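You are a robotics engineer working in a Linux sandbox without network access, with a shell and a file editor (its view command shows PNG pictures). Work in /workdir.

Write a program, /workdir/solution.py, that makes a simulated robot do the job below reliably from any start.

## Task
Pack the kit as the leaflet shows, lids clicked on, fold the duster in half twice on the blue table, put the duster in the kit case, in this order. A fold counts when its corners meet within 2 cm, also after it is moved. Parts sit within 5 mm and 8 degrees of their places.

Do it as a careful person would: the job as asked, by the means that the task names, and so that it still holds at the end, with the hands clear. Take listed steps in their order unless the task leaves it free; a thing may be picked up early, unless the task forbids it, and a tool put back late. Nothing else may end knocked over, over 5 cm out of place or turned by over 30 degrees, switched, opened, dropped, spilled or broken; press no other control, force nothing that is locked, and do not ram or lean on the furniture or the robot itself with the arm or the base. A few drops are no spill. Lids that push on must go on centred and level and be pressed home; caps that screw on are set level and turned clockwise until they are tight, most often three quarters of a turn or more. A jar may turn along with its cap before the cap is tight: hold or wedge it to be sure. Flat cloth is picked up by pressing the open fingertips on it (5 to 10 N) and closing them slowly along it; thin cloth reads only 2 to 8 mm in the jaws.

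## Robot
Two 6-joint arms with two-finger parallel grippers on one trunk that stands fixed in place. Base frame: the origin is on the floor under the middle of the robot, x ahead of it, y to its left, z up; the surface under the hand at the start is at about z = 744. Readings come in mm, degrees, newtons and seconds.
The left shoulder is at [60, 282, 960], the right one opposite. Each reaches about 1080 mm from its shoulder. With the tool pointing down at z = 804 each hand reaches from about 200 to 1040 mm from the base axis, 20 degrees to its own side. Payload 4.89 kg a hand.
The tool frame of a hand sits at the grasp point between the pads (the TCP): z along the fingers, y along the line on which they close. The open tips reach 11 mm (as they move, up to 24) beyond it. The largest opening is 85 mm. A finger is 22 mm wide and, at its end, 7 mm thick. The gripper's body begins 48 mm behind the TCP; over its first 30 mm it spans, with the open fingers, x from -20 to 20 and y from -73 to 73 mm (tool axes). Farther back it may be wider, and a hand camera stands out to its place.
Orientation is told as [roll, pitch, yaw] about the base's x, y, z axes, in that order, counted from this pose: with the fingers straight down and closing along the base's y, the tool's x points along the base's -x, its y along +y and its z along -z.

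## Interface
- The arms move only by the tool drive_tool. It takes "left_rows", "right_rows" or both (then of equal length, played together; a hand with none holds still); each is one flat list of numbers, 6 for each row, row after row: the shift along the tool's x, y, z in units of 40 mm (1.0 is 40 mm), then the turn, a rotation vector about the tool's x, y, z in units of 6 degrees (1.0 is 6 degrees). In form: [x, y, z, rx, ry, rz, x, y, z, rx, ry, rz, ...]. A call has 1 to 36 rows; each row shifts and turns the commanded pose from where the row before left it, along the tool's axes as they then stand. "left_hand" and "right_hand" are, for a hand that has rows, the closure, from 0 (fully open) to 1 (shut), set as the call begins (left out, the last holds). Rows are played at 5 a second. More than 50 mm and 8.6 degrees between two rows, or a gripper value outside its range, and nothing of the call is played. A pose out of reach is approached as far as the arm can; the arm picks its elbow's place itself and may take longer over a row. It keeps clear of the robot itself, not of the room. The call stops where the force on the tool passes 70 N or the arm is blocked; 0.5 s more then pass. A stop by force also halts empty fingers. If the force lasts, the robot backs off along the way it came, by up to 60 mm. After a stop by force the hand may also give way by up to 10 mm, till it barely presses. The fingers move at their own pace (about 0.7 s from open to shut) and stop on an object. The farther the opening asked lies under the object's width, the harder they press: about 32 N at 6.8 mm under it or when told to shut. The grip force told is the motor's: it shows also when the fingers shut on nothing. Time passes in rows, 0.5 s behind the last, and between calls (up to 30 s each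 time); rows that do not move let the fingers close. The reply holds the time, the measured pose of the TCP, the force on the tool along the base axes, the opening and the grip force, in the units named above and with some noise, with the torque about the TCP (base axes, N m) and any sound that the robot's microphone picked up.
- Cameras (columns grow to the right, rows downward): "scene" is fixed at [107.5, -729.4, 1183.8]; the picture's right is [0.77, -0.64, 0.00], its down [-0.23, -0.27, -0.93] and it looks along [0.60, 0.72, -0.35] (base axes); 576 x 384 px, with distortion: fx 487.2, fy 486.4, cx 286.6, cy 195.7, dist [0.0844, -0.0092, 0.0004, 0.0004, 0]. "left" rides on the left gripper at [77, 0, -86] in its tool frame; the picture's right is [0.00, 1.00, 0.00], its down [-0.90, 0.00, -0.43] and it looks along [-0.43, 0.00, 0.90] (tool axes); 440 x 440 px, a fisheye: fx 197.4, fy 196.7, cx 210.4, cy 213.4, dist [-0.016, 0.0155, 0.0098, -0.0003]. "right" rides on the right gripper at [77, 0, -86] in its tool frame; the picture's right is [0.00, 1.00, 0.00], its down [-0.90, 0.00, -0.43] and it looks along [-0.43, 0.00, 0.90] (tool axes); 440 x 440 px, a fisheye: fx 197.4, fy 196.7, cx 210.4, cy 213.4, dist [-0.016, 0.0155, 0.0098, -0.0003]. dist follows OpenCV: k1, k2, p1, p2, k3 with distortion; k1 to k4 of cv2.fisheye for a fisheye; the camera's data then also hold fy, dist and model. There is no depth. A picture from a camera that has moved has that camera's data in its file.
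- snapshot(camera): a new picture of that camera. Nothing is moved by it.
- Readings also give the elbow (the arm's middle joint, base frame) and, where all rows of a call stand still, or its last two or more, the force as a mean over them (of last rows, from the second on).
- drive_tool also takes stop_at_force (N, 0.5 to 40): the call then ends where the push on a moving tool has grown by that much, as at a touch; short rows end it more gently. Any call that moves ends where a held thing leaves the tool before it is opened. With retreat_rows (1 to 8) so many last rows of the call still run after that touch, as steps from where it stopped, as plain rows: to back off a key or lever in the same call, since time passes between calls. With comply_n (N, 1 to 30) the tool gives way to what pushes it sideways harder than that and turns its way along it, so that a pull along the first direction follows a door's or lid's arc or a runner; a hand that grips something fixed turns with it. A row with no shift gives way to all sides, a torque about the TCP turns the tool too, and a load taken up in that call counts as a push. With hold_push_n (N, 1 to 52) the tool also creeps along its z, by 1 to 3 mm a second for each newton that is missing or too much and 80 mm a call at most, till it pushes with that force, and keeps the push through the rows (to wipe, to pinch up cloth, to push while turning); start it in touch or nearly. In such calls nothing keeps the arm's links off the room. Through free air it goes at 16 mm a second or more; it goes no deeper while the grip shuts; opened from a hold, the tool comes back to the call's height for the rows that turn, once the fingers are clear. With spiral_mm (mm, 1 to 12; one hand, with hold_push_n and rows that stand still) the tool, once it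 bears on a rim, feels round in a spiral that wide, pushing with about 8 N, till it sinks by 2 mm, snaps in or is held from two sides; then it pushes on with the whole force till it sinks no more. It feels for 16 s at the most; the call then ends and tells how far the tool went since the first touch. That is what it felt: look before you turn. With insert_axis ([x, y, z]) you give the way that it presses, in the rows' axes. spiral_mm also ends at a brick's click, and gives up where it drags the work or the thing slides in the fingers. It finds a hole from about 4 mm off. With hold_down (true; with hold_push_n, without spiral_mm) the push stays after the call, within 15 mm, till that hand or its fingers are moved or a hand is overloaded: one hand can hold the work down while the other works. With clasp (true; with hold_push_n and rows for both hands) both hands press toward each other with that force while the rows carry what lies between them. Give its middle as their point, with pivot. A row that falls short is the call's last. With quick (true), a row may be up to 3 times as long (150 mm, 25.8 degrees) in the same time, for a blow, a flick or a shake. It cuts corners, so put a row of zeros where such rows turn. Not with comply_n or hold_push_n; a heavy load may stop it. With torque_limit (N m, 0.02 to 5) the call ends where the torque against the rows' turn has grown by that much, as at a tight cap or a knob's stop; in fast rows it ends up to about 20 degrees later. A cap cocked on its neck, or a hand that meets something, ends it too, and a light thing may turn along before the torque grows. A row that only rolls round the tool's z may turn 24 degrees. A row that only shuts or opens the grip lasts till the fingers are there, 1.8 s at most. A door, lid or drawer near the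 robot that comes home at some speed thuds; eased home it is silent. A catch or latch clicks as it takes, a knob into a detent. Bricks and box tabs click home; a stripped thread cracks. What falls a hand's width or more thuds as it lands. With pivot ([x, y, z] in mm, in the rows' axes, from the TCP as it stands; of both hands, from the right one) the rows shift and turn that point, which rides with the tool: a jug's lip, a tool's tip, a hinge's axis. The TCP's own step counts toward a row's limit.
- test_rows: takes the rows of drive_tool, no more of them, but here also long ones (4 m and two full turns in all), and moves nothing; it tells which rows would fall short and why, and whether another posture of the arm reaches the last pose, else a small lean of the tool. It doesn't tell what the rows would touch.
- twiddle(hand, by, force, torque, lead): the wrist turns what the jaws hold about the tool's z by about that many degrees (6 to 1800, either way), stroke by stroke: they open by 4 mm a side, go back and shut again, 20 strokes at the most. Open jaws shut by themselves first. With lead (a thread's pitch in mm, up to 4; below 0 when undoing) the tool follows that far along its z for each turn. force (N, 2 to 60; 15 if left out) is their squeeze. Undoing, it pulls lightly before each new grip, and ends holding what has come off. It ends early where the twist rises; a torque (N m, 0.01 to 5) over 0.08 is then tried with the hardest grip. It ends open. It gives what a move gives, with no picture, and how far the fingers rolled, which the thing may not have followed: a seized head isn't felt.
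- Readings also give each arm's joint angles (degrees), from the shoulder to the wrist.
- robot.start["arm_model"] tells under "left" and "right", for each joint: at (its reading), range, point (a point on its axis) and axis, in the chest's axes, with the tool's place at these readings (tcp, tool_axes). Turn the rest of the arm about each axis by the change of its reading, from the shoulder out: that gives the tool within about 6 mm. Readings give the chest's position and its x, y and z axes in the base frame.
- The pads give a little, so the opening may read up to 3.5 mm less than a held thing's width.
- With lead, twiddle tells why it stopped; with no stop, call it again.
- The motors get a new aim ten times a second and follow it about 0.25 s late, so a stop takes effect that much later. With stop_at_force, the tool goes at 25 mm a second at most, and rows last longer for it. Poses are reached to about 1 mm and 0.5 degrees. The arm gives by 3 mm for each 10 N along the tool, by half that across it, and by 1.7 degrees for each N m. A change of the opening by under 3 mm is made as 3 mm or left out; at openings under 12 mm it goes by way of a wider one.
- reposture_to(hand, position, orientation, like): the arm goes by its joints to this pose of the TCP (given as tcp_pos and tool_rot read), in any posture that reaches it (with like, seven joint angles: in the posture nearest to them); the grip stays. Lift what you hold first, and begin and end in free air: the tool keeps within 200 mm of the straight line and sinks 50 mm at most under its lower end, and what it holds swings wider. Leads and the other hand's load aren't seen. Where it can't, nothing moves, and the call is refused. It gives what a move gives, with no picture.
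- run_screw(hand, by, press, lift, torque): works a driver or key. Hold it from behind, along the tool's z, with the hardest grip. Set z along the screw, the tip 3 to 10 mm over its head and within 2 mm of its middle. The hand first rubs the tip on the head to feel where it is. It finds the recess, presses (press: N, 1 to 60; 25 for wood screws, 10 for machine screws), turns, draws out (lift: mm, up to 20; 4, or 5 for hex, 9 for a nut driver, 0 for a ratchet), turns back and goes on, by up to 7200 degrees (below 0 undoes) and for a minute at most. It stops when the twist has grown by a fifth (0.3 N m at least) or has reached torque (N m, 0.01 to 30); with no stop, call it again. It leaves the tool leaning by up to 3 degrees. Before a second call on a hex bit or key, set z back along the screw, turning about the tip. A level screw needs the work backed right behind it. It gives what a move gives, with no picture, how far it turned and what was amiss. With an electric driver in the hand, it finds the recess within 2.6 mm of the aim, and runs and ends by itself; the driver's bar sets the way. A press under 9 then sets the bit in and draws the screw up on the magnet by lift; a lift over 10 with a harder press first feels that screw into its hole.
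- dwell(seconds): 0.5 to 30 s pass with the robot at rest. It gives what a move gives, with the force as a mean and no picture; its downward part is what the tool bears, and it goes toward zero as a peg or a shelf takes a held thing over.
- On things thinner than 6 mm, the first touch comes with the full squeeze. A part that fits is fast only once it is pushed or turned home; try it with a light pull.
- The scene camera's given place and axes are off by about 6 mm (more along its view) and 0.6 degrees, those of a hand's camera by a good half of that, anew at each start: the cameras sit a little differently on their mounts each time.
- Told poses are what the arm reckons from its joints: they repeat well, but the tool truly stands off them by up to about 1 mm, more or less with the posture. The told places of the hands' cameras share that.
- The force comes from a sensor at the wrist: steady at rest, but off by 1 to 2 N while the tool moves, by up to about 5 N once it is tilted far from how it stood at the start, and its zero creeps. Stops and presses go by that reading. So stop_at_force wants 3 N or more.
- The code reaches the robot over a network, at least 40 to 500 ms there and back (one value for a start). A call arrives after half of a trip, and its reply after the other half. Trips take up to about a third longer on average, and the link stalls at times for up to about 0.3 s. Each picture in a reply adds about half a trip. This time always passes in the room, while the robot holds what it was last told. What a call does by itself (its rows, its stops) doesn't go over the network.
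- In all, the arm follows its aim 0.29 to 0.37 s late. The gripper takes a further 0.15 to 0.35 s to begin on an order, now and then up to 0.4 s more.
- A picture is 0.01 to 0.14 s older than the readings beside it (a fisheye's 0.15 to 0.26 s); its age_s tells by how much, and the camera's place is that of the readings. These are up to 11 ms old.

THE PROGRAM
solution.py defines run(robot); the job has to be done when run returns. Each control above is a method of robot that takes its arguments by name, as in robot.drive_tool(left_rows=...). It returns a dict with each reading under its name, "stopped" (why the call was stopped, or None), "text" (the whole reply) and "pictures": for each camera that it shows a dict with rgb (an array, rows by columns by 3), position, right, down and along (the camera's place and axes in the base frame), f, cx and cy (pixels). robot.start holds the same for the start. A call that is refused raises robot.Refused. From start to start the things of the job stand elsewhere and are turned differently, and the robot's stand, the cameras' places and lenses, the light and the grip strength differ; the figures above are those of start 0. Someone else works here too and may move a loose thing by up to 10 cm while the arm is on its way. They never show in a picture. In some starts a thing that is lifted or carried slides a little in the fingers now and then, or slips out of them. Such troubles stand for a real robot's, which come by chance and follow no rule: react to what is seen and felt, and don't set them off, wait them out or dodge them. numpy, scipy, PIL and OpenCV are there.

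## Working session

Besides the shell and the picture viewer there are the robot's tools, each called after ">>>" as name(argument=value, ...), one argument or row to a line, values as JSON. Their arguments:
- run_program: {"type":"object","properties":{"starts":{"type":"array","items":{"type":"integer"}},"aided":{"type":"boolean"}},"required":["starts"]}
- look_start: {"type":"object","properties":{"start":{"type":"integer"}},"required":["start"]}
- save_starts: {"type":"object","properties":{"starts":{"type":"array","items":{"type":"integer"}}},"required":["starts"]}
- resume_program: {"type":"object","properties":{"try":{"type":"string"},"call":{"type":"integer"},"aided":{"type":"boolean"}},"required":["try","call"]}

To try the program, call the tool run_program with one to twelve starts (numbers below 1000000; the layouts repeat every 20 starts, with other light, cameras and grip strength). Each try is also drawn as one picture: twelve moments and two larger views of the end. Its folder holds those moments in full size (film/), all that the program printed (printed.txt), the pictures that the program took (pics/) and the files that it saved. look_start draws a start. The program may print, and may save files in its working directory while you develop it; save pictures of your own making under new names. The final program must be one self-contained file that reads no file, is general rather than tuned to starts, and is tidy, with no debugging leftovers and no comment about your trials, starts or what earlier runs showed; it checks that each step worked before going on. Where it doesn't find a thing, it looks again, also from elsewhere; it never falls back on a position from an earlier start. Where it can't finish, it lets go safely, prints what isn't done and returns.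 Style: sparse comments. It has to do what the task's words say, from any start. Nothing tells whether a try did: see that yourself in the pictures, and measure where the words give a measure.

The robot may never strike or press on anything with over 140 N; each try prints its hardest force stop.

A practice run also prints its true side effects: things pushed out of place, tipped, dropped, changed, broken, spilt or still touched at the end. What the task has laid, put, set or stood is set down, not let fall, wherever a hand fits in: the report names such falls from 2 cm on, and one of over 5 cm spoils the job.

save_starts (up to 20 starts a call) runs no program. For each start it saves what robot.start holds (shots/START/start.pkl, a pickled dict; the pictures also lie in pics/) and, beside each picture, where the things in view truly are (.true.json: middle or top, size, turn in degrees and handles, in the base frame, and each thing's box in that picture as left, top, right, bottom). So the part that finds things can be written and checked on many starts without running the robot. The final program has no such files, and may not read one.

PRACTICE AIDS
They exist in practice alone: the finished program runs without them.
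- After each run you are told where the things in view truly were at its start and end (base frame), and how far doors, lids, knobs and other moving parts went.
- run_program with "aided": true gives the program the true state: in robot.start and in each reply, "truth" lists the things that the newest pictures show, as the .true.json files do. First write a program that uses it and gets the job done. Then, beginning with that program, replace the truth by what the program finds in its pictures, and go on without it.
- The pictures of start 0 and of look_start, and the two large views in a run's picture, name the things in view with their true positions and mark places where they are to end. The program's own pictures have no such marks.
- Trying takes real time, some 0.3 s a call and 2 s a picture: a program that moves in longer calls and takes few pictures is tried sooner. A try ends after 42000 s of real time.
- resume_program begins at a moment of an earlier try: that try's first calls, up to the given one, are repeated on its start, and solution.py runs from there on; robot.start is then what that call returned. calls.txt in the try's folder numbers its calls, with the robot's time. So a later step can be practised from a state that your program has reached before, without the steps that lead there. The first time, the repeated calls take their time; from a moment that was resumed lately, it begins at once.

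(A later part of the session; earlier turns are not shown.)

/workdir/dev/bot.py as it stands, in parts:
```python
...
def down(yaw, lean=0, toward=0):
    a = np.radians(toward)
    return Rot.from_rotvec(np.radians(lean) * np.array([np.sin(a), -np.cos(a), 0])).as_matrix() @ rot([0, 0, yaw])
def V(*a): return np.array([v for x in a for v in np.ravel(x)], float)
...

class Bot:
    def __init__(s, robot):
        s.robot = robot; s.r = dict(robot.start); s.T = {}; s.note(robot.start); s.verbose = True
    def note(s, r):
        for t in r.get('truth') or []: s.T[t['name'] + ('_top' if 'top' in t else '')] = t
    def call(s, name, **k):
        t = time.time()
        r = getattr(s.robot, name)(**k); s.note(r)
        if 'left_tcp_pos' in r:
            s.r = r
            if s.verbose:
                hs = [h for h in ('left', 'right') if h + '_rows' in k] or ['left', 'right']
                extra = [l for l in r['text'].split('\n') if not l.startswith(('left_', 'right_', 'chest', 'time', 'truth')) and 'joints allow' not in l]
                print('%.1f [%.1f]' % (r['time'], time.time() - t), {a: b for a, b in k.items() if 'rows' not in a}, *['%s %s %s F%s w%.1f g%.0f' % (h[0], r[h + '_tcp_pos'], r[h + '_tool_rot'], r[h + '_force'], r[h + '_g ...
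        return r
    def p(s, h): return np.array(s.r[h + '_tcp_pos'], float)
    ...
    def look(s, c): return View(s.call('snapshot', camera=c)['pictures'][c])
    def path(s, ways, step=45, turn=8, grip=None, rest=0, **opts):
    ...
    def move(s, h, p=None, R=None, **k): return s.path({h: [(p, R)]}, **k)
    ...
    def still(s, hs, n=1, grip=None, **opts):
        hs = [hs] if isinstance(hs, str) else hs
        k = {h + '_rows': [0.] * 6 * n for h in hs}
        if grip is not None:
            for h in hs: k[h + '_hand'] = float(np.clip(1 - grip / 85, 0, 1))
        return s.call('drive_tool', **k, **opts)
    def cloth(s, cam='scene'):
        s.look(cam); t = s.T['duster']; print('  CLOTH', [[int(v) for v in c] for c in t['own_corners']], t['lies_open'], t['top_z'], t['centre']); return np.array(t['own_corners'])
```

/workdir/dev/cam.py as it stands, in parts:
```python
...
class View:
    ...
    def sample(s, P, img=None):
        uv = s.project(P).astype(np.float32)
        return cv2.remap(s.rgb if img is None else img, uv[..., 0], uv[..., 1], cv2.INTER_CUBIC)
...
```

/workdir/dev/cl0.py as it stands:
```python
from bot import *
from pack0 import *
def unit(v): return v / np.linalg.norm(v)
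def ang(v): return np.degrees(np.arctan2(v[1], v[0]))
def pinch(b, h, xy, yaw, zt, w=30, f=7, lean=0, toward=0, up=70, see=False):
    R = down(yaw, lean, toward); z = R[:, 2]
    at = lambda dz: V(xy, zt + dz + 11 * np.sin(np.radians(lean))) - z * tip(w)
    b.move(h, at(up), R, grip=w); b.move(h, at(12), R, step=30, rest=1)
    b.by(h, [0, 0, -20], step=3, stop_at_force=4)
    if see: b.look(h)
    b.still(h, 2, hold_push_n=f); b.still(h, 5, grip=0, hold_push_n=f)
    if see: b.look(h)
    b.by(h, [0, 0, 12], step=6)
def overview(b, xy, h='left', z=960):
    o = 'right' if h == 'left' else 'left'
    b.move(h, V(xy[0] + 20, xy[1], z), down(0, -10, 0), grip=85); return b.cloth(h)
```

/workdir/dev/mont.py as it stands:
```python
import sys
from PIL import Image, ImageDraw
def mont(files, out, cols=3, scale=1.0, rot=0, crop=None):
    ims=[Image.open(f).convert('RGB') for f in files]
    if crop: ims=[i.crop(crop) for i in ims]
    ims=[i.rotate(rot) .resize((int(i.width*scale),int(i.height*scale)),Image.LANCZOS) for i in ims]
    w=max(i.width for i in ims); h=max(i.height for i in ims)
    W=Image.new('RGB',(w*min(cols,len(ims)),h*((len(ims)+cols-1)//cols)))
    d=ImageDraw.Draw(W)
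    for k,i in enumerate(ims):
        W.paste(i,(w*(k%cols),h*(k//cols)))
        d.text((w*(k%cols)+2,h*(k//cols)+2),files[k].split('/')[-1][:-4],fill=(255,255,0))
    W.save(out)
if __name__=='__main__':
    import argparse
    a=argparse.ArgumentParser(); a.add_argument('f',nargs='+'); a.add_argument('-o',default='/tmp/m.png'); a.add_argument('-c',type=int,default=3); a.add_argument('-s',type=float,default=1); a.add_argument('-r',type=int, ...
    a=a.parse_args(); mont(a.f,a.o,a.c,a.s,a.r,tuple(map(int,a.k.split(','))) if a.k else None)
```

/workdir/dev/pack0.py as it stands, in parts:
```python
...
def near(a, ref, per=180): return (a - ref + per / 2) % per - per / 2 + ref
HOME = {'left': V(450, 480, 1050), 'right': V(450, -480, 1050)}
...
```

View /tmp/m.png

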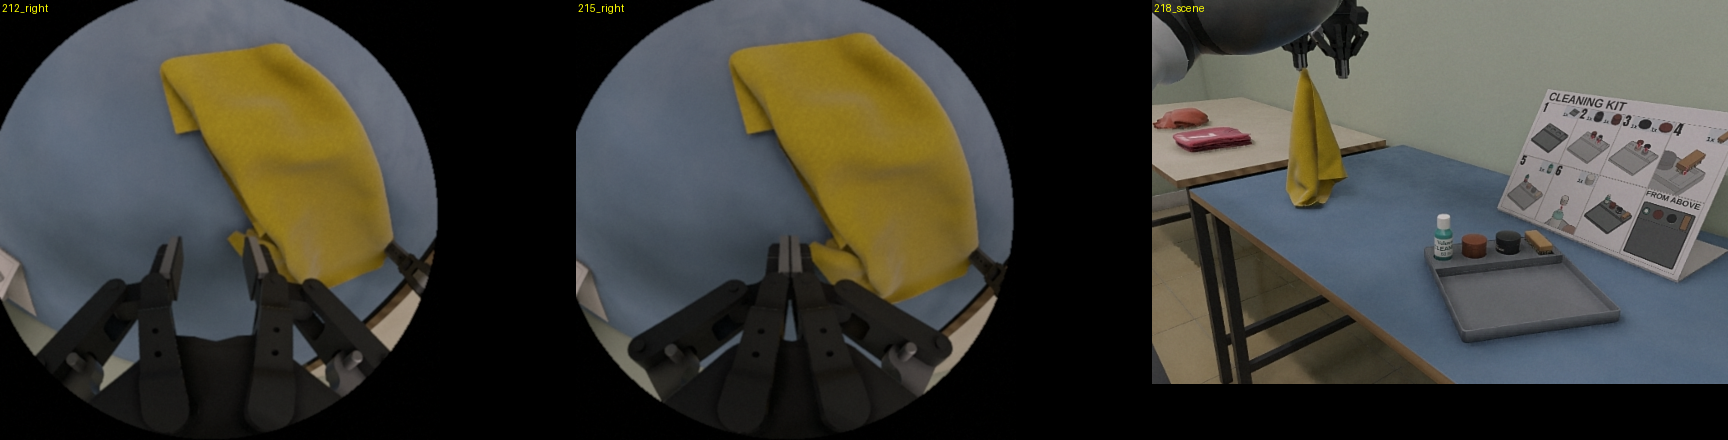

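```bash
cd /workdir; python3 - <<'EOF'
s=open('dev/bot.py').read()
s=s.replace("class Bot:","def log(*a):\n    with open('log.txt','a') as f: print(*a, file=f)\nclass Bot:")
s=s.replace("                print('%.1f [","                log('%.1f [").replace("print('  CLOTH'","log('  CLOTH'").replace("*extra)","*[e[:90] for e in extra])")
open('dev/bot.py','w').write(s)
EOF
cat > solution.py <<'EOF'
import sys; sys.path.insert(0, '/workdir/dev')
from cl0 import *
def run(robot):
    b = Bot(robot); zt = 744
    b.move('right', HOME['right'], down(0))
    b.path({'left': [([620, 500, 1200], down(0)), ([640, 0, 1200], down(0))]}, step=30); b.call('dwell', seconds=3); b.cloth()
    b.path({'left': [([640, 0, 1150], down(0)), ([640, 380, 790], None), ([640, 420, 775], None)]}, step=15); C = b.cloth()
    b.move('right', [620, 100, 960], down(0)); C = b.cloth('right')
EOF
```

```text
(no output)
```

>>> resume_program(
  try="006_start0",
  call=173,
  aided=true,
)

```text
start 0: the program ran to its end; ended at 387 s after 9 calls; force stops 0; side effects: kit cloth is still touched; picture: runs/008_start0/film.png
truly, at the start (base frame, mm): kit case middle [675.0, -247.0, 755.0], turned -24.0 degrees; cleaner bottle middle [567.0, 92.0, 788.0], turned -39.0 degrees; suede brush middle [522.0, 364.0, 760.0], turned -90.0 degrees; brown cream jar middle [545.0, 181.0, 763.0], turned 136.0 degrees; black cream jar middle [627.0, -17.0, 763.0], turned -140.0 degrees; bottle cap middle [759.0, 98.0, 755.0], turned -77.0 degrees; brown jar lid middle [510.0, 271.0, 750.0], turned 9.0 degrees; black jar lid middle [748.0, 8.0, 750.0], turned -51.0 degrees; duster middle [761.0, 336.0, 765.0], its own corners [[684.0, 399.0, 749.0], [746.0, 334.0, 745.0], [716.0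, 282.0, 745.0], [852.0, 423.0, 745.0]], 28% lying open; blue table top [781.0, -2.0, 744.0], turned -87.0 degrees; kit case top [657.0, -286.0, 748.0], turned -24.0 degrees
truly, at the end (base frame, mm): kit case middle [671.0, -248.0, 755.0], turned -26.0 degrees; cleaner bottle middle [626.0, -123.0, 797.0], turned -21.0 degrees; suede brush middle [794.0, -205.0, 769.0], turned -25.0 degrees; brown cream jar middle [680.0, -149.0, 772.0], turned 146.0 degrees; black cream jar middle [740.0, -178.0, 772.0], turned -125.0 degrees; bottle cap middle [626.0, -123.0, 835.0], turned -73.0 degrees; brown jar lid middle [680.0, -149.0, 789.0], turned 9.0 degrees; black jar lid middle [740.0, -178.0, 789.0], turned -53.0 degrees; duster middle [647.0, 249.0, 759.0], its own corners [[667.0, 259.0, 745.0], [701.0, 72.0, 753.0], [707.0, 271.0, 745.0], [643.0, 422.0, 749.0]], 40% lying open; blue table top [781.0, -2.0, 744.0], turned -87.0 degrees; kit case top [652.0, -286.0, 748.0], turned -26.0 degrees
```

```bash
cd /workdir; R=$(ls -d runs/* | tail -1); grep CLOTH $R/log.txt; tail -1 $R/calls.txt; python3 dev/mont.py $(ls $R/pics/*.png | tail -3) -c 3 -s 1.0
```

```text
  CLOTH [[675, 51, 923], [667, -60, 797], [751, 25, 938], [644, 1, 1175]] 0.15 1185.0 [655.0, 3.0, 985.0]
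  CLOTH [[667, 259, 745], [701, 72, 753], [707, 271, 745], [643, 422, 749]] 0.4 786.0 [647.0, 249.0, 759.0]
  CLOTH [[667, 259, 745], [701, 72, 753], [707, 271, 745], [643, 422, 749]] 0.4 786.0 [647.0, 249.0, 759.0]
182 387.4 s snapshot
```

View /tmp/m.png

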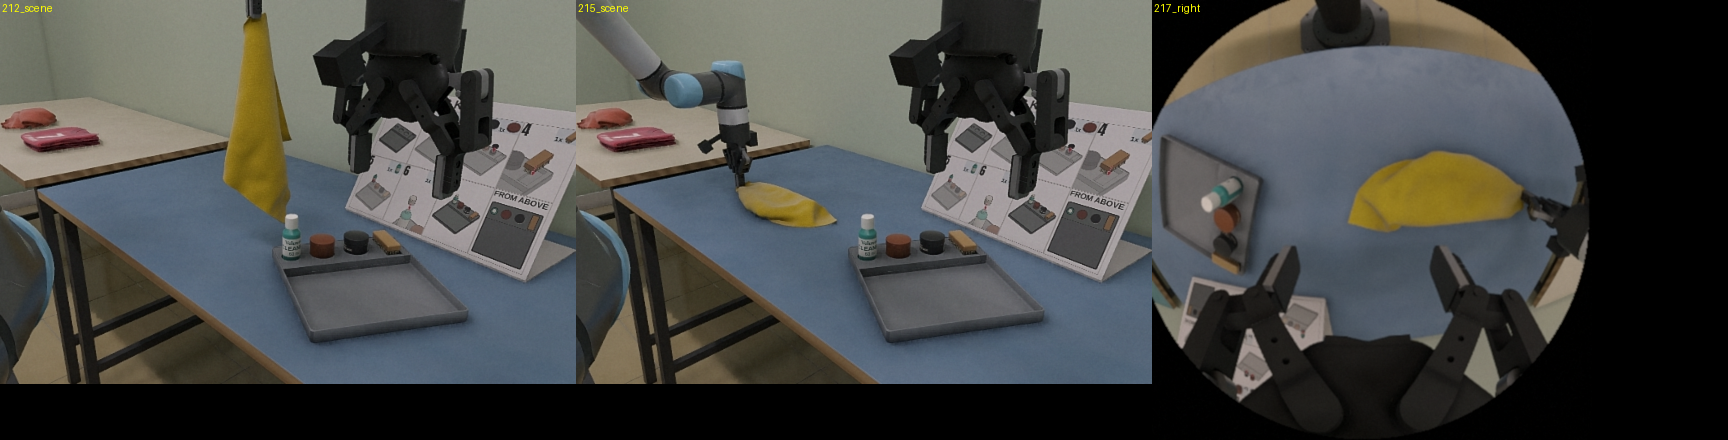

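```bash
cd /workdir; cat >> dev/cl0.py <<'EOF'
def both(b, m, e, half, z, yaw=None, **k):
    e = V(e, 0); a = ang(e)
    return b.path({'left': [(V(m, z) + e * half, down(a - 180))], 'right': [(V(m, z) - e * half, down(a))]}, **k)
def stretch(b, far=200, f=4):
    e = unit(b.p('left') - b.p('right'))
    b.path({'left': [(b.p('left') + e * far / 2, None)], 'right': [(b.p('right') - e * far / 2, None)]}, step=4, stop_at_force=f)
    d = np.linalg.norm(b.p('left') - b.p('right')); log('span', d); return d / 2
EOF
cat > dev/show.sh <<'EOF'
#!/bin/bash
# show.sh N [cols] [scale] [grep]
cd /workdir; R=$(ls -d runs/* | tail -1); grep -E "${4:-CLOTH|span|stopped|reach|heard}" $R/log.txt | cut -c1-230; tail -1 $R/calls.txt; python3 dev/mont.py $(ls $R/pics/*.png | sort -V | tail -$1) -c ${2:-3} -s ${3:-1}
EOF
chmod +x dev/show.sh
cat > solution.py <<'EOF'
import sys; sys.path.insert(0, '/workdir/dev')
from cl0 import *
def run(robot):
    b = Bot(robot); zt = 744
    pinch(b, 'right', [697, 84], 20, zt, w=30)
    both(b, [640, 200], [0, 1], 150, 1020, step=25); b.cloth()
    hf = stretch(b); b.cloth(); b.look('left')
    both(b, [640, 200], [0, 1], hf - 2, 1020, step=25)
    both(b, [640, 200], [0, 1], hf - 2, 900, step=15); b.cloth()
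    both(b, [640, 200], [0, 1], hf - 2, 790, step=15); b.cloth(); b.look('left')
EOF
```

```text
(no output)
```

>>> resume_program(
  try="008_start0",
  call=182,
  aided=true,
)

```text
start 0: the program ran to its end; ended at 411 s after 17 calls; force stops 0; side effects: kit cloth is still touched; picture: runs/009_start0/film.png
truly, at the start (base frame, mm): kit case middle [675.0, -247.0, 755.0], turned -24.0 degrees; cleaner bottle middle [567.0, 92.0, 788.0], turned -39.0 degrees; suede brush middle [522.0, 364.0, 760.0], turned -90.0 degrees; brown cream jar middle [545.0, 181.0, 763.0], turned 136.0 degrees; black cream jar middle [627.0, -17.0, 763.0], turned -140.0 degrees; bottle cap middle [759.0, 98.0, 755.0], turned -77.0 degrees; brown jar lid middle [510.0, 271.0, 750.0], turned 9.0 degrees; black jar lid middle [748.0, 8.0, 750.0], turned -51.0 degrees; duster middle [761.0, 336.0, 765.0], its own corners [[684.0, 399.0, 749.0], [746.0, 334.0, 745.0], [716.0, 282.0, 745.0], [852.0, 423.0, 745.0]], 28% lying open; blue table top [781.0, -2.0, 744.0], turned -87.0 degrees; kit case top [657.0, -286.0, 748.0], turned -24.0 degrees
truly, at the end (base frame, mm): kit case middle [671.0, -248.0, 755.0], turned -26.0 degrees; cleaner bottle middle [626.0, -123.0, 797.0], turned -21.0 degrees; suede brush middle [794.0, -205.0, 769.0], turned -25.0 degrees; brown cream jar middle [680.0, -149.0, 772.0], turned 146.0 degrees; black cream jar middle [740.0, -178.0, 772.0], turned -125.0 degrees; bottle cap middle [626.0, -123.0, 835.0], turned -73.0 degrees; brown jar lid middle [680.0, -149.0, 789.0], turned 9.0 degrees; black jar lid middle [740.0, -178.0, 789.0], turned -53.0 degrees; duster middle [656.0, 205.0, 758.0], its own corners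 [[640.0, 213.0, 747.0], [640.0, -8.0, 774.0], [722.0, 194.0, 745.0], [640.0, 399.0, 764.0]], 41% lying open; blue table top [781.0, -2.0, 744.0], turned -87.0 degrees; kit case top [652.0, -286.0, 748.0], turned -26.0 degrees; kit leaflet middle [1003.0, -207.0, 880.0], turned -91.0 degrees
```

```bash
cd /workdir; dev/show.sh 6; cat $(ls -d runs/* | tail -1)/calls.txt | tail -12
```

```text
392.4 [4.1] {'stop_at_force': 4} r [697.9, 84.6, 769.2] [0.0, -0.1, 19.9] F[-0.3, 0.0, 0.3] w30.4 g0 stopped in row 6 (right hand): the force on the tool changed by as much as was asked; the 
  CLOTH [[657, 212, 779], [640, 44, 1005], [675, 217, 777], [640, 346, 995]] 0.23 1005.0 [640.0, 205.0, 906.0]
404.5 [7.7] {'stop_at_force': 4} l [639.6, 404.0, 1019.9] [0.0, -0.3, -90.0] F[0.6, -3.3, 0.3] w2.0 g32 r [641.1, -4.1, 1020.2] [0.1, 0.0, 90.2] F[0.1, 3.4, -0.7] w1.6 g32 stopped in row 16 (left hand): the force on the tool chang
span 408.1028669343062
  CLOTH [[633, 210, 838], [642, -10, 1005], [687, 197, 818], [640, 400, 994]] 0.23 1005.0 [645.0, 204.0, 951.0]
  CLOTH [[634, 212, 750], [640, -8, 885], [689, 194, 750], [641, 398, 875]] 0.28 885.0 [649.0, 203.0, 833.0]
  CLOTH [[640, 213, 747], [640, -8, 774], [722, 194, 745], [640, 399, 764]] 0.41 774.0 [656.0, 205.0, 758.0]
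199 411.3 s snapshot
188 397.2 s drive_tool
189 400.4 s drive_tool
190 400.5 s snapshot
191 404.5 s drive_tool
192 404.6 s snapshot
193 404.8 s snapshot
194 405.8 s drive_tool
195 408.4 s drive_tool
196 408.6 s snapshot
197 411.0 s drive_tool
198 411.1 s snapshot
199 411.3 s snapshot
```

View /tmp/m.png

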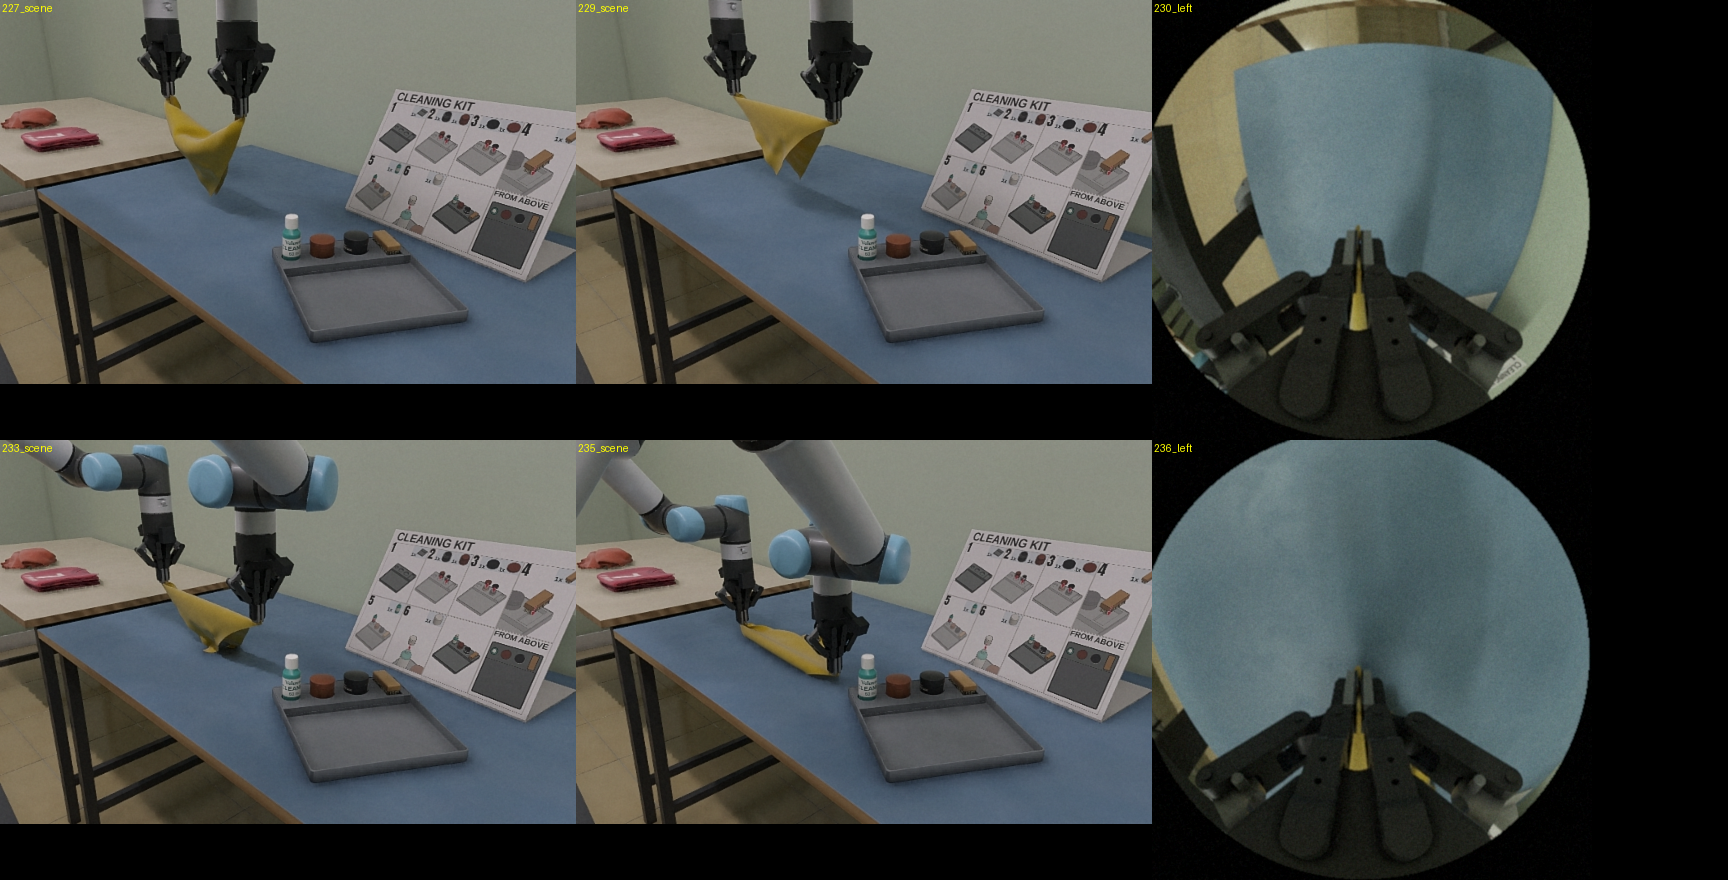

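```bash
cd /workdir; cat >> dev/cl0.py <<'EOF'
import cv2
from PIL import Image
def yellow(rgb):
    a = cv2.GaussianBlur(rgb.astype(np.float32), (0, 0), .7)
    return (np.minimum(a[..., 0], a[..., 1]) - a[..., 2]) / (a.sum(-1) + 15)
def outline(v, c, zt, name=None, C=None, r=300):
    X, Y = np.meshgrid(np.arange(c[0] + r, c[0] - r, -1.), np.arange(c[1] + r, c[1] - r, -1.), indexing='ij')
    P = np.stack([X, Y, np.full_like(X, zt + 2)], -1)
    m = (v.sample(P, yellow(v.rgb)) > .17).astype(np.uint8)
    m = cv2.morphologyEx(m, cv2.MORPH_OPEN, np.ones((3, 3)))
    k = max(cv2.findContours(m, cv2.RETR_EXTERNAL, cv2.CHAIN_APPROX_NONE)[0], key=cv2.contourArea)
    if name:
        im = np.clip(v.sample(P) * 1.3, 0, 255).astype(np.uint8)
        if C is not None:
            for i, q in enumerate(C):
                u = (int(c[1] + r - q[1]), int(c[0] + r - q[0])); cv2.circle(im, u, 3, (255, 0, 0), 1); cv2.putText(im, str(i), (u[0] + 5, u[1]), 0, .4, (255, 0, 0))
        Image.fromarray(im).save(name)
    k = k[:, 0]
    return np.stack([c[0] + r - k[:, 1], c[1] + r - k[:, 0]], -1).astype(float)
NS = [0]
def topview(b, h, c, zt, z=960):
    b.move(h, V(c[0] + 40, c[1], z), down(0, -5, 0), grip=85, rest=1); C = b.cloth(h); v = b.look(h); NS[0] += 1
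    return outline(v, c, zt, 'top%02d.png' % NS[0], C), C
def lay(b, m, e, half, zt, d, L=300, step=15, extra=30):
    d = V(d); m = V(m)
    both(b, m - d * (L / 2 + extra), e, half, zt + L + 50, step=30); b.call('dwell', seconds=2); b.cloth()
    both(b, m - d * (L / 2 + extra), e, half, zt + L + 20, step=step)
    both(b, m + d * (L / 2 - 40), e, half, zt + 55, step=step)
    both(b, m + d * L / 2, e, half, zt + 30, step=step); b.cloth()
def release(b, hs, w=30, up=80):
    b.still(hs, 3, grip=w); b.path({h: [(b.p(h) + V(0, 0, 20), None)] for h in hs}, step=10); b.path({h: [(b.p(h) + V(0, 0, up), None)] for h in hs})
EOF
cat > solution.py <<'EOF'
import sys; sys.path.insert(0, '/workdir/dev')
from cl0 import *
def run(robot):
    b = Bot(robot); zt = 744
    K, C = topview(b, 'right', [640, 150], zt)
    d = np.linalg.norm(K - C[1, :2], axis=1); cand = K[np.abs(d - 80) < 1]; P = cand[np.argmin(cand[:, 0])]
    t = unit(P - C[1, :2]); n = V(t[1], -t[0]); n *= np.sign(n @ (K.mean(0) - P))
    log(P, t, n)
    pinch(b, 'right', P + n * 12, near(ang(t), 90), zt, w=30, see=True)
    both(b, [640, 200], [0, 1], 130, 1080, step=25); b.cloth()
    hf = stretch(b) - 4
    lay(b, [660, 200], [0, 1], hf, zt, [-1, 0], L=250)
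    release(b, ['right'])
    K, C = topview(b, 'right', [640, 120], zt)
EOF
```

```text
(no output)
```

>>> resume_program(
  try="008_start0",
  call=182,
  aided=true,
)

```text
start 0: the program ran to its end; ended at 436 s after 27 calls; force stops 0; side effects: kit cloth is still touched; picture: runs/010_start0/film.png
truly, at the start (base frame, mm): kit case middle [675.0, -247.0, 755.0], turned -24.0 degrees; cleaner bottle middle [567.0, 92.0, 788.0], turned -39.0 degrees; suede brush middle [522.0, 364.0, 760.0], turned -90.0 degrees; brown cream jar middle [545.0, 181.0, 763.0], turned 136.0 degrees; black cream jar middle [627.0, -17.0, 763.0], turned -140.0 degrees; bottle cap middle [759.0, 98.0, 755.0], turned -77.0 degrees; brown jar lid middle [510.0, 271.0, 750.0], turned 9.0 degrees; black jar lid middle [748.0, 8.0, 750.0], turned -51.0 degrees; duster middle [761.0, 336.0, 765.0], its own corners [[684.0, 399.0, 749.0], [746.0, 334.0, 745.0], [716.0, 282.0, 745.0], [852.0, 423.0, 745.0]], 28% lying open; blue table top [781.0, -2.0, 744.0], turned -87.0 degrees; kit case top [657.0, -286.0, 748.0], turned -24.0 degrees
truly, at the end (base frame, mm): kit case middle [671.0, -248.0, 755.0], turned -26.0 degrees; cleaner bottle middle [626.0, -123.0, 797.0], turned -21.0 degrees; suede brush middle [794.0, -205.0, 769.0], turned -25.0 degrees; brown cream jar middle [680.0, -149.0, 772.0], turned 146.0 degrees; black cream jar middle [740.0, -178.0, 772.0], turned -125.0 degrees; bottle cap middle [626.0, -123.0, 835.0], turned -73.0 degrees; brown jar lid middle [680.0, -149.0, 789.0], turned 9.0 degrees; black jar lid middle [740.0, -178.0, 789.0], turned -53.0 degrees; duster middle [560.0, 234.0, 750.0], its own corners [[570.0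, 203.0, 745.0], [516.0, 60.0, 751.0], [749.0, 233.0, 745.0], [535.0, 372.0, 749.0]], 67% lying open; blue table top [781.0, -2.0, 744.0], turned -87.0 degrees; kit case top [652.0, -286.0, 748.0], turned -26.0 degrees
```

```bash
cd /workdir; dev/show.sh 6; R=$(ls -d runs/* | tail -1); python3 dev/mont.py $R/top01.png $(ls $R/pics/*scene.png | tail -3 | head -2) $R/top02.png -c 4 -s 0.8
```

```text
  CLOTH [[667, 259, 745], [701, 72, 753], [707, 271, 745], [643, 422, 749]] 0.4 786.0 [647.0, 249.0, 759.0]
397.4 [5.3] {'stop_at_force': 4} r [633.6, 117.2, 769.2] [0.0, 0.0, 155.2] F[0.5, 0.2, 1.7] w30.4 g0 stopped in row 6 (right hand): the force on the tool changed by as much as was asked; the 
  CLOTH [[622, 140, 894], [598, 15, 1020], [646, 186, 832], [640, 327, 1054]] 0.22 1065.0 [642.0, 172.0, 987.0]
414.3 [15.0] {'stop_at_force': 4} l [639.1, 379.6, 1079.5] [0.4, -0.2, -89.9] F[0.5, -3.4, 0.0] w2.0 g32 r [639.7, 20.1, 1080.3] [-0.3, -0.3, 89.9] F[0.2, 2.8, -1.1] w2.3 g3 stopped in row 16 (left hand): the force on the tool cha
span 359.50139081789376
416.3 [6.2] {} l [815.0, 374.9, 1042.6] [-0.3, 0.0, -90.3] F[-0.2, -1.8, 0.6] w2.0 g32 r [795.8, 22.8, 1046.7] [-0.1, 0.0, 89.9] F[0.2, 1.4, 0.2] w2.3 g3 right hand out of reach, approached as far as the arm can: row 6 (row 6: joi
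  CLOTH [[763, 168, 916], [765, 5, 961], [816, 208, 802], [816, 371, 1016]] 0.23 1036.0 [800.0, 185.0, 971.0]
  CLOTH [[584, 168, 745], [547, 4, 752], [753, 205, 745], [535, 372, 749]] 0.66 773.0 [573.0, 185.0, 751.0]
  CLOTH [[570, 203, 745], [516, 60, 751], [749, 233, 745], [535, 372, 749]] 0.67 775.0 [560.0, 234.0, 750.0]
209 435.5 s snapshot
```

View /tmp/m.png

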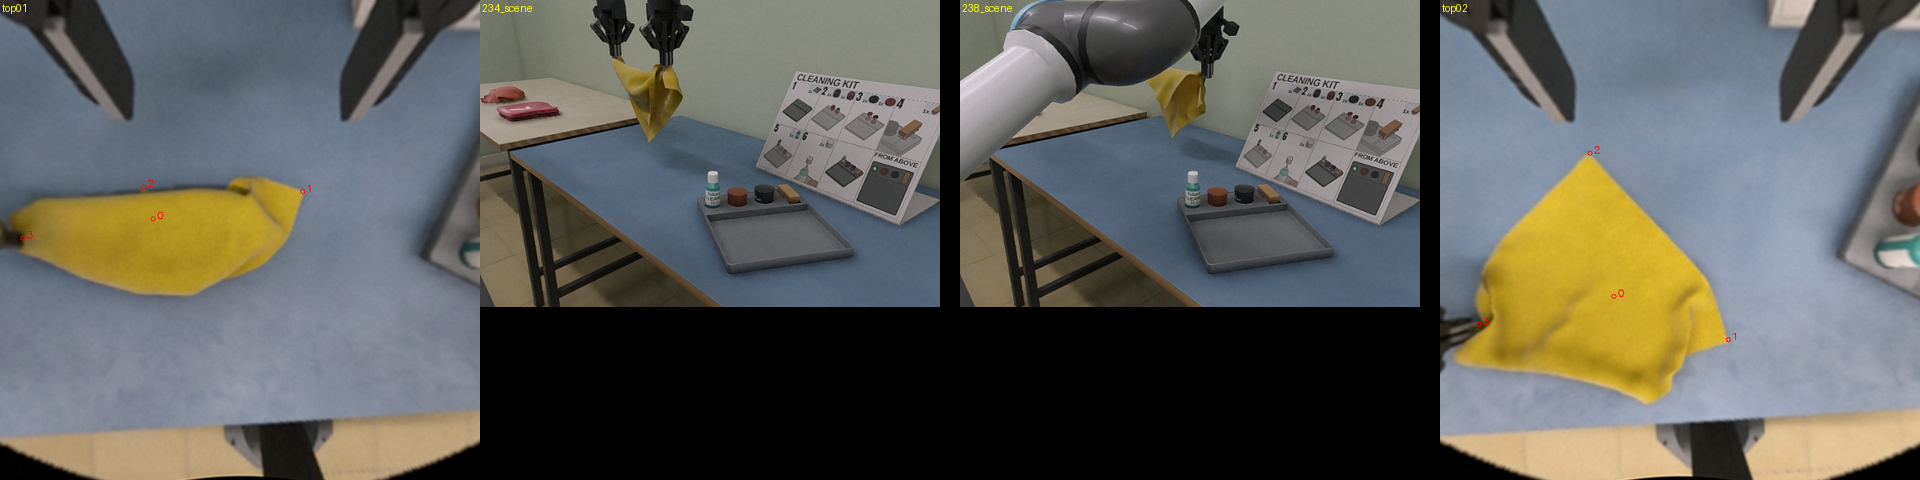

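```bash
cd /workdir; cat > solution.py <<'EOF'
import sys; sys.path.insert(0, '/workdir/dev')
from cl0 import *
def run(robot):
    b = Bot(robot); zt = 744
    release(b, ['left']); b.move('left', [560, 450, 900])
    K, C = topview(b, 'right', [640, 120], zt)
    D, Cc = C[2, :2], C[1, :2]
    e = unit(D - Cc); n = V(-e[1], e[0])
    b.move('right', V(Cc, 900), down(ang(e)))
    pinch(b, 'right', Cc + e * 12 + n * 12, ang(e), zt, w=30, see=True)
    pinch(b, 'left', D - e * 12 + n * 12, ang(e) - 180, zt, w=30, see=True)
    both(b, [640, 150], [0, 1], 120, 1100, step=25); b.cloth()
    hf = stretch(b) - 6
    lay(b, [620, 100], [0, 1], hf, zt, [-1, 0], L=290)
    release(b, ['right', 'left']); b.move('right', HOME['right'], down(0))
    K, C = topview(b, 'left', [620, 100], zt)
EOF
```

```text
(no output)
```

>>> resume_program(
  try="010_start0",
  call=209,
  aided=true,
)

```text
start 0: the program ran to its end; ended at 503 s after 41 calls; force stops 0; side effects: none; picture: runs/011_start0/film.png
truly, at the start (base frame, mm): kit case middle [675.0, -247.0, 755.0], turned -24.0 degrees; cleaner bottle middle [567.0, 92.0, 788.0], turned -39.0 degrees; suede brush middle [522.0, 364.0, 760.0], turned -90.0 degrees; brown cream jar middle [545.0, 181.0, 763.0], turned 136.0 degrees; black cream jar middle [627.0, -17.0, 763.0], turned -140.0 degrees; bottle cap middle [759.0, 98.0, 755.0], turned -77.0 degrees; brown jar lid middle [510.0, 271.0, 750.0], turned 9.0 degrees; black jar lid middle [748.0, 8.0, 750.0], turned -51.0 degrees; duster middle [761.0, 336.0, 765.0], its own corners [[684.0, 399.0, 749.0], [746.0, 334.0, 745.0], [716.0, 282.0, 745.0], [852.0, 423.0, 745.0]], 28% lying open; blue table top [781.0, -2.0, 744.0], turned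 -87.0 degrees; kit case top [657.0, -286.0, 748.0], turned -24.0 degrees
truly, at the end (base frame, mm): kit case middle [671.0, -248.0, 755.0], turned -26.0 degrees; cleaner bottle middle [626.0, -123.0, 797.0], turned -21.0 degrees; suede brush middle [794.0, -205.0, 769.0], turned -25.0 degrees; brown cream jar middle [680.0, -149.0, 772.0], turned 146.0 degrees; black cream jar middle [740.0, -178.0, 772.0], turned -125.0 degrees; bottle cap middle [626.0, -123.0, 835.0], turned -73.0 degrees; brown jar lid middle [680.0, -149.0, 789.0], turned 9.0 degrees; black jar lid middle [740.0, -178.0, 789.0], turned -53.0 degrees; duster middle [594.0, 93.0, 746.0], its own corners [[734.0, -51.0, 745.0], [494.0, -44.0, 769.0], [502.0, 234.0, 751.0], [724.0, 227.0, 762.0]], 88% lying open; blue table top [781.0, -2.0, 744.0], turned -87.0 degrees; kit case top [652.0, -286.0, 748.0], turned -26.0 degrees
```

```bash
cd /workdir; dev/show.sh 6 3 1 "CLOTH|span|reach"; R=$(ls -d runs/* | tail -1); python3 dev/mont.py $R/top01.png $(ls $R/pics/*scene.png | tail -3 | sed -n '1p;3p') $R/top02.png -c 4 -s 0.8
```

```text
  CLOTH [[570, 203, 745], [516, 60, 751], [749, 233, 745], [534, 421, 745]] 0.72 769.0 [560.0, 237.0, 749.0]
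  CLOTH [[667, 33, 816], [654, 25, 1072], [649, 274, 1055], [621, 278, 821]] 0.19 1085.0 [630.0, 143.0, 951.0]
span 286.4010125680424
  CLOTH [[815, -38, 796], [809, -42, 1056], [804, 233, 1033], [800, 230, 802]] 0.12 1067.0 [791.0, 94.0, 938.0]
  CLOTH [[734, -51, 745], [492, -38, 756], [501, 235, 749], [724, 227, 762]] 0.88 762.0 [594.0, 93.0, 746.0]
  CLOTH [[734, -51, 745], [494, -44, 769], [502, 234, 751], [724, 227, 762]] 0.88 769.0 [594.0, 93.0, 746.0]
250 502.5 s snapshot
```

View /tmp/m.png

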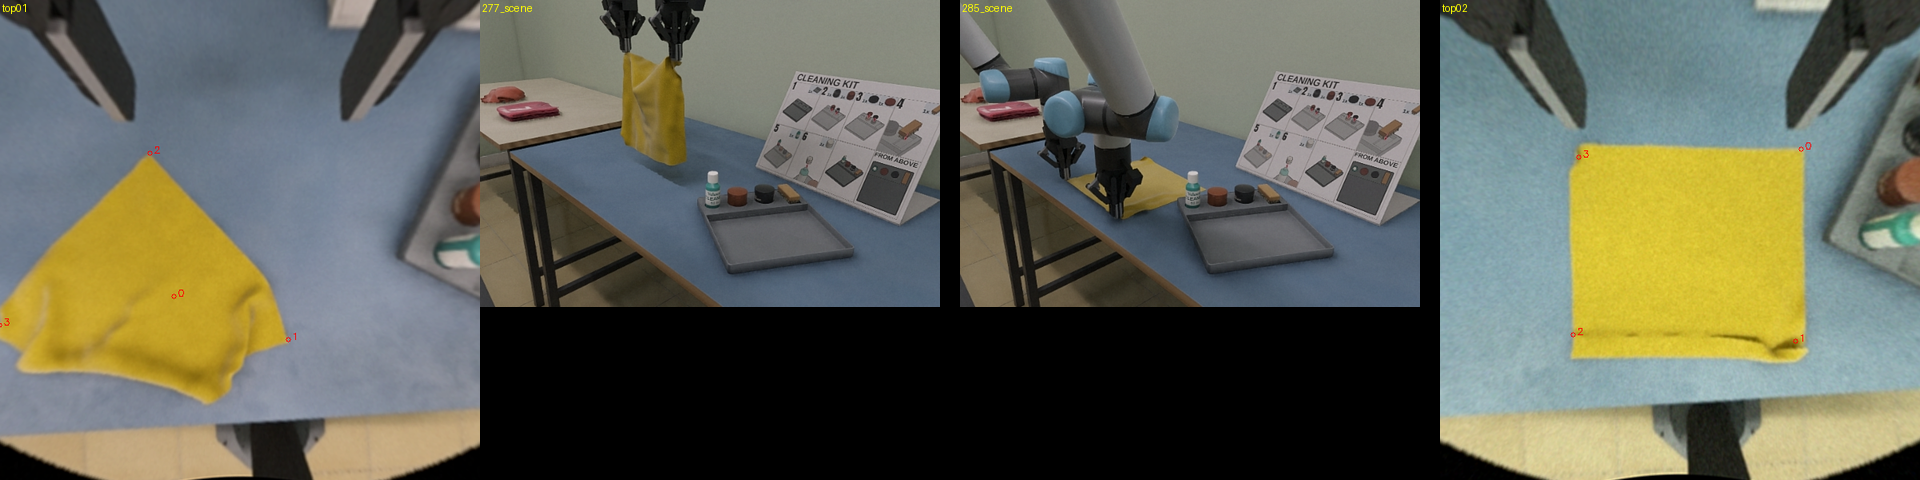

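```bash
cd /workdir; python3 dev/mont.py $(ls runs/011_start0/pics/*.png | sort -V | tail -9 | head -4) -c 4 -s 2.2 -k 110,150,310,330 -o /tmp/a.png; cat > solution.py <<'EOF'
import sys; sys.path.insert(0, '/workdir/dev')
from cl0 import *
def run(robot):
    b = Bot(robot); zt = 744
    b.move('left', [700, 240, 900], down(-90))
    b.move('right', [700, -50, 900], down(90))
    pinch(b, 'right', V(734 - 8, -51 + 12), 90, zt, w=22, see=True)
    pinch(b, 'left', V(738 - 14, 238 - 20), -90, zt, w=34, see=True)
    both(b, [640, 100], [0, 1], 120, 1100, step=25); b.cloth()
    hf = stretch(b) - 6; b.cloth()
    lay(b, [640, 100], [0, 1], hf, zt, [1, 0], L=290)
    release(b, ['right', 'left']); b.move('right', HOME['right'], down(0))
    K, C = topview(b, 'left', [620, 100], zt)
EOF
```

```text
(no output)
```

>>> resume_program(
  try="011_start0",
  call=250,
  aided=true,
)

```text
start 0: the program ran to its end; ended at 565 s after 36 calls; force stops 0; side effects: none; picture: runs/012_start0/film.png
truly, at the start (base frame, mm): kit case middle [675.0, -247.0, 755.0], turned -24.0 degrees; cleaner bottle middle [567.0, 92.0, 788.0], turned -39.0 degrees; suede brush middle [522.0, 364.0, 760.0], turned -90.0 degrees; brown cream jar middle [545.0, 181.0, 763.0], turned 136.0 degrees; black cream jar middle [627.0, -17.0, 763.0], turned -140.0 degrees; bottle cap middle [759.0, 98.0, 755.0], turned -77.0 degrees; brown jar lid middle [510.0, 271.0, 750.0], turned 9.0 degrees; black jar lid middle [748.0, 8.0, 750.0], turned -51.0 degrees; duster middle [761.0, 336.0, 765.0], its own corners [[684.0, 399.0, 749.0], [746.0, 334.0, 745.0], [716.0, 282.0, 745.0], [852.0, 423.0, 745.0]], 28% lying open; blue table top [781.0, -2.0, 744.0], turned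 -87.0 degrees; kit case top [657.0, -286.0, 748.0], turned -24.0 degrees
truly, at the end (base frame, mm): kit case middle [671.0, -248.0, 755.0], turned -26.0 degrees; cleaner bottle middle [626.0, -123.0, 797.0], turned -21.0 degrees; suede brush middle [794.0, -205.0, 769.0], turned -25.0 degrees; brown cream jar middle [680.0, -149.0, 772.0], turned 146.0 degrees; black cream jar middle [740.0, -178.0, 772.0], turned -125.0 degrees; bottle cap middle [626.0, -123.0, 835.0], turned -73.0 degrees; brown jar lid middle [680.0, -149.0, 789.0], turned 9.0 degrees; black jar lid middle [740.0, -178.0, 789.0], turned -53.0 degrees; duster middle [621.0, 281.0, 752.0], its own corners [[625.0, 357.0, 745.0], [570.0, 199.0, 771.0], [523.0, 412.0, 745.0], [782.0, 317.0, 754.0]], 56% lying open; blue table top [781.0, -2.0, 744.0], turned -87.0 degrees; kit case top [652.0, -286.0, 748.0], turned -26.0 degrees
```

```bash
cd /workdir; dev/show.sh 6 3 1 "CLOTH|span|reach|hand': 1.0"; R=$(ls -d runs/* | tail -1); python3 dev/mont.py $(ls $R/pics/*.png | sort -V | tail -10 | head -4) -c 4 -s 2.2 -k 110,150,310,330 -o /tmp/b.png; python3 dev/mont.py $(ls $R/pics/*scene.png | tail -3 | sed -n '1p;3p') $R/top01.png -c 4 -s 1 -o /tmp/c.png; python3 -c "
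from PIL import Image
I=[Image.open(f'/tmp/{k}.png') for k in 'abc']; W=Image.new('RGB',(max(i.width for i in I),sum(i.height for i in I))); y=0
for i in I: W.paste(i,(0,y)); y+=i.height
W.save('/tmp/m.png')"
```

```text
518.0 [6.2] {'right_hand': 1.0, 'hold_push_n': 7} r [725.9, -38.5, 769.6] [-0.2, 0.1, 90.3] F[-1.3, -0.9, 8.5] w0.0 g25
528.0 [7.2] {'left_hand': 1.0, 'hold_push_n': 7} l [724.8, 217.5, 771.1] [0.1, 0.1, -90.1] F[1.7, 0.2, 6.9] w2.0 g33
  CLOTH [[620, 253, 856], [650, 102, 768], [611, 300, 811], [640, 224, 1075]] 0.19 1087.0 [633.0, 194.0, 893.0]
span 438.00124429047
  CLOTH [[638, 351, 855], [646, 193, 769], [642, 404, 812], [641, 323, 1075]] 0.19 1087.0 [640.0, 294.0, 892.0]
  CLOTH [[448, 340, 839], [503, 183, 764], [445, 399, 795], [465, 317, 1059]] 0.21 1071.0 [468.0, 290.0, 877.0]
  CLOTH [[626, 357, 745], [570, 200, 772], [523, 412, 746], [784, 316, 749]] 0.55 773.0 [621.0, 281.0, 752.0]
  CLOTH [[625, 357, 745], [570, 199, 771], [523, 412, 745], [782, 317, 754]] 0.56 773.0 [621.0, 281.0, 752.0]
286 565.0 s snapshot
```

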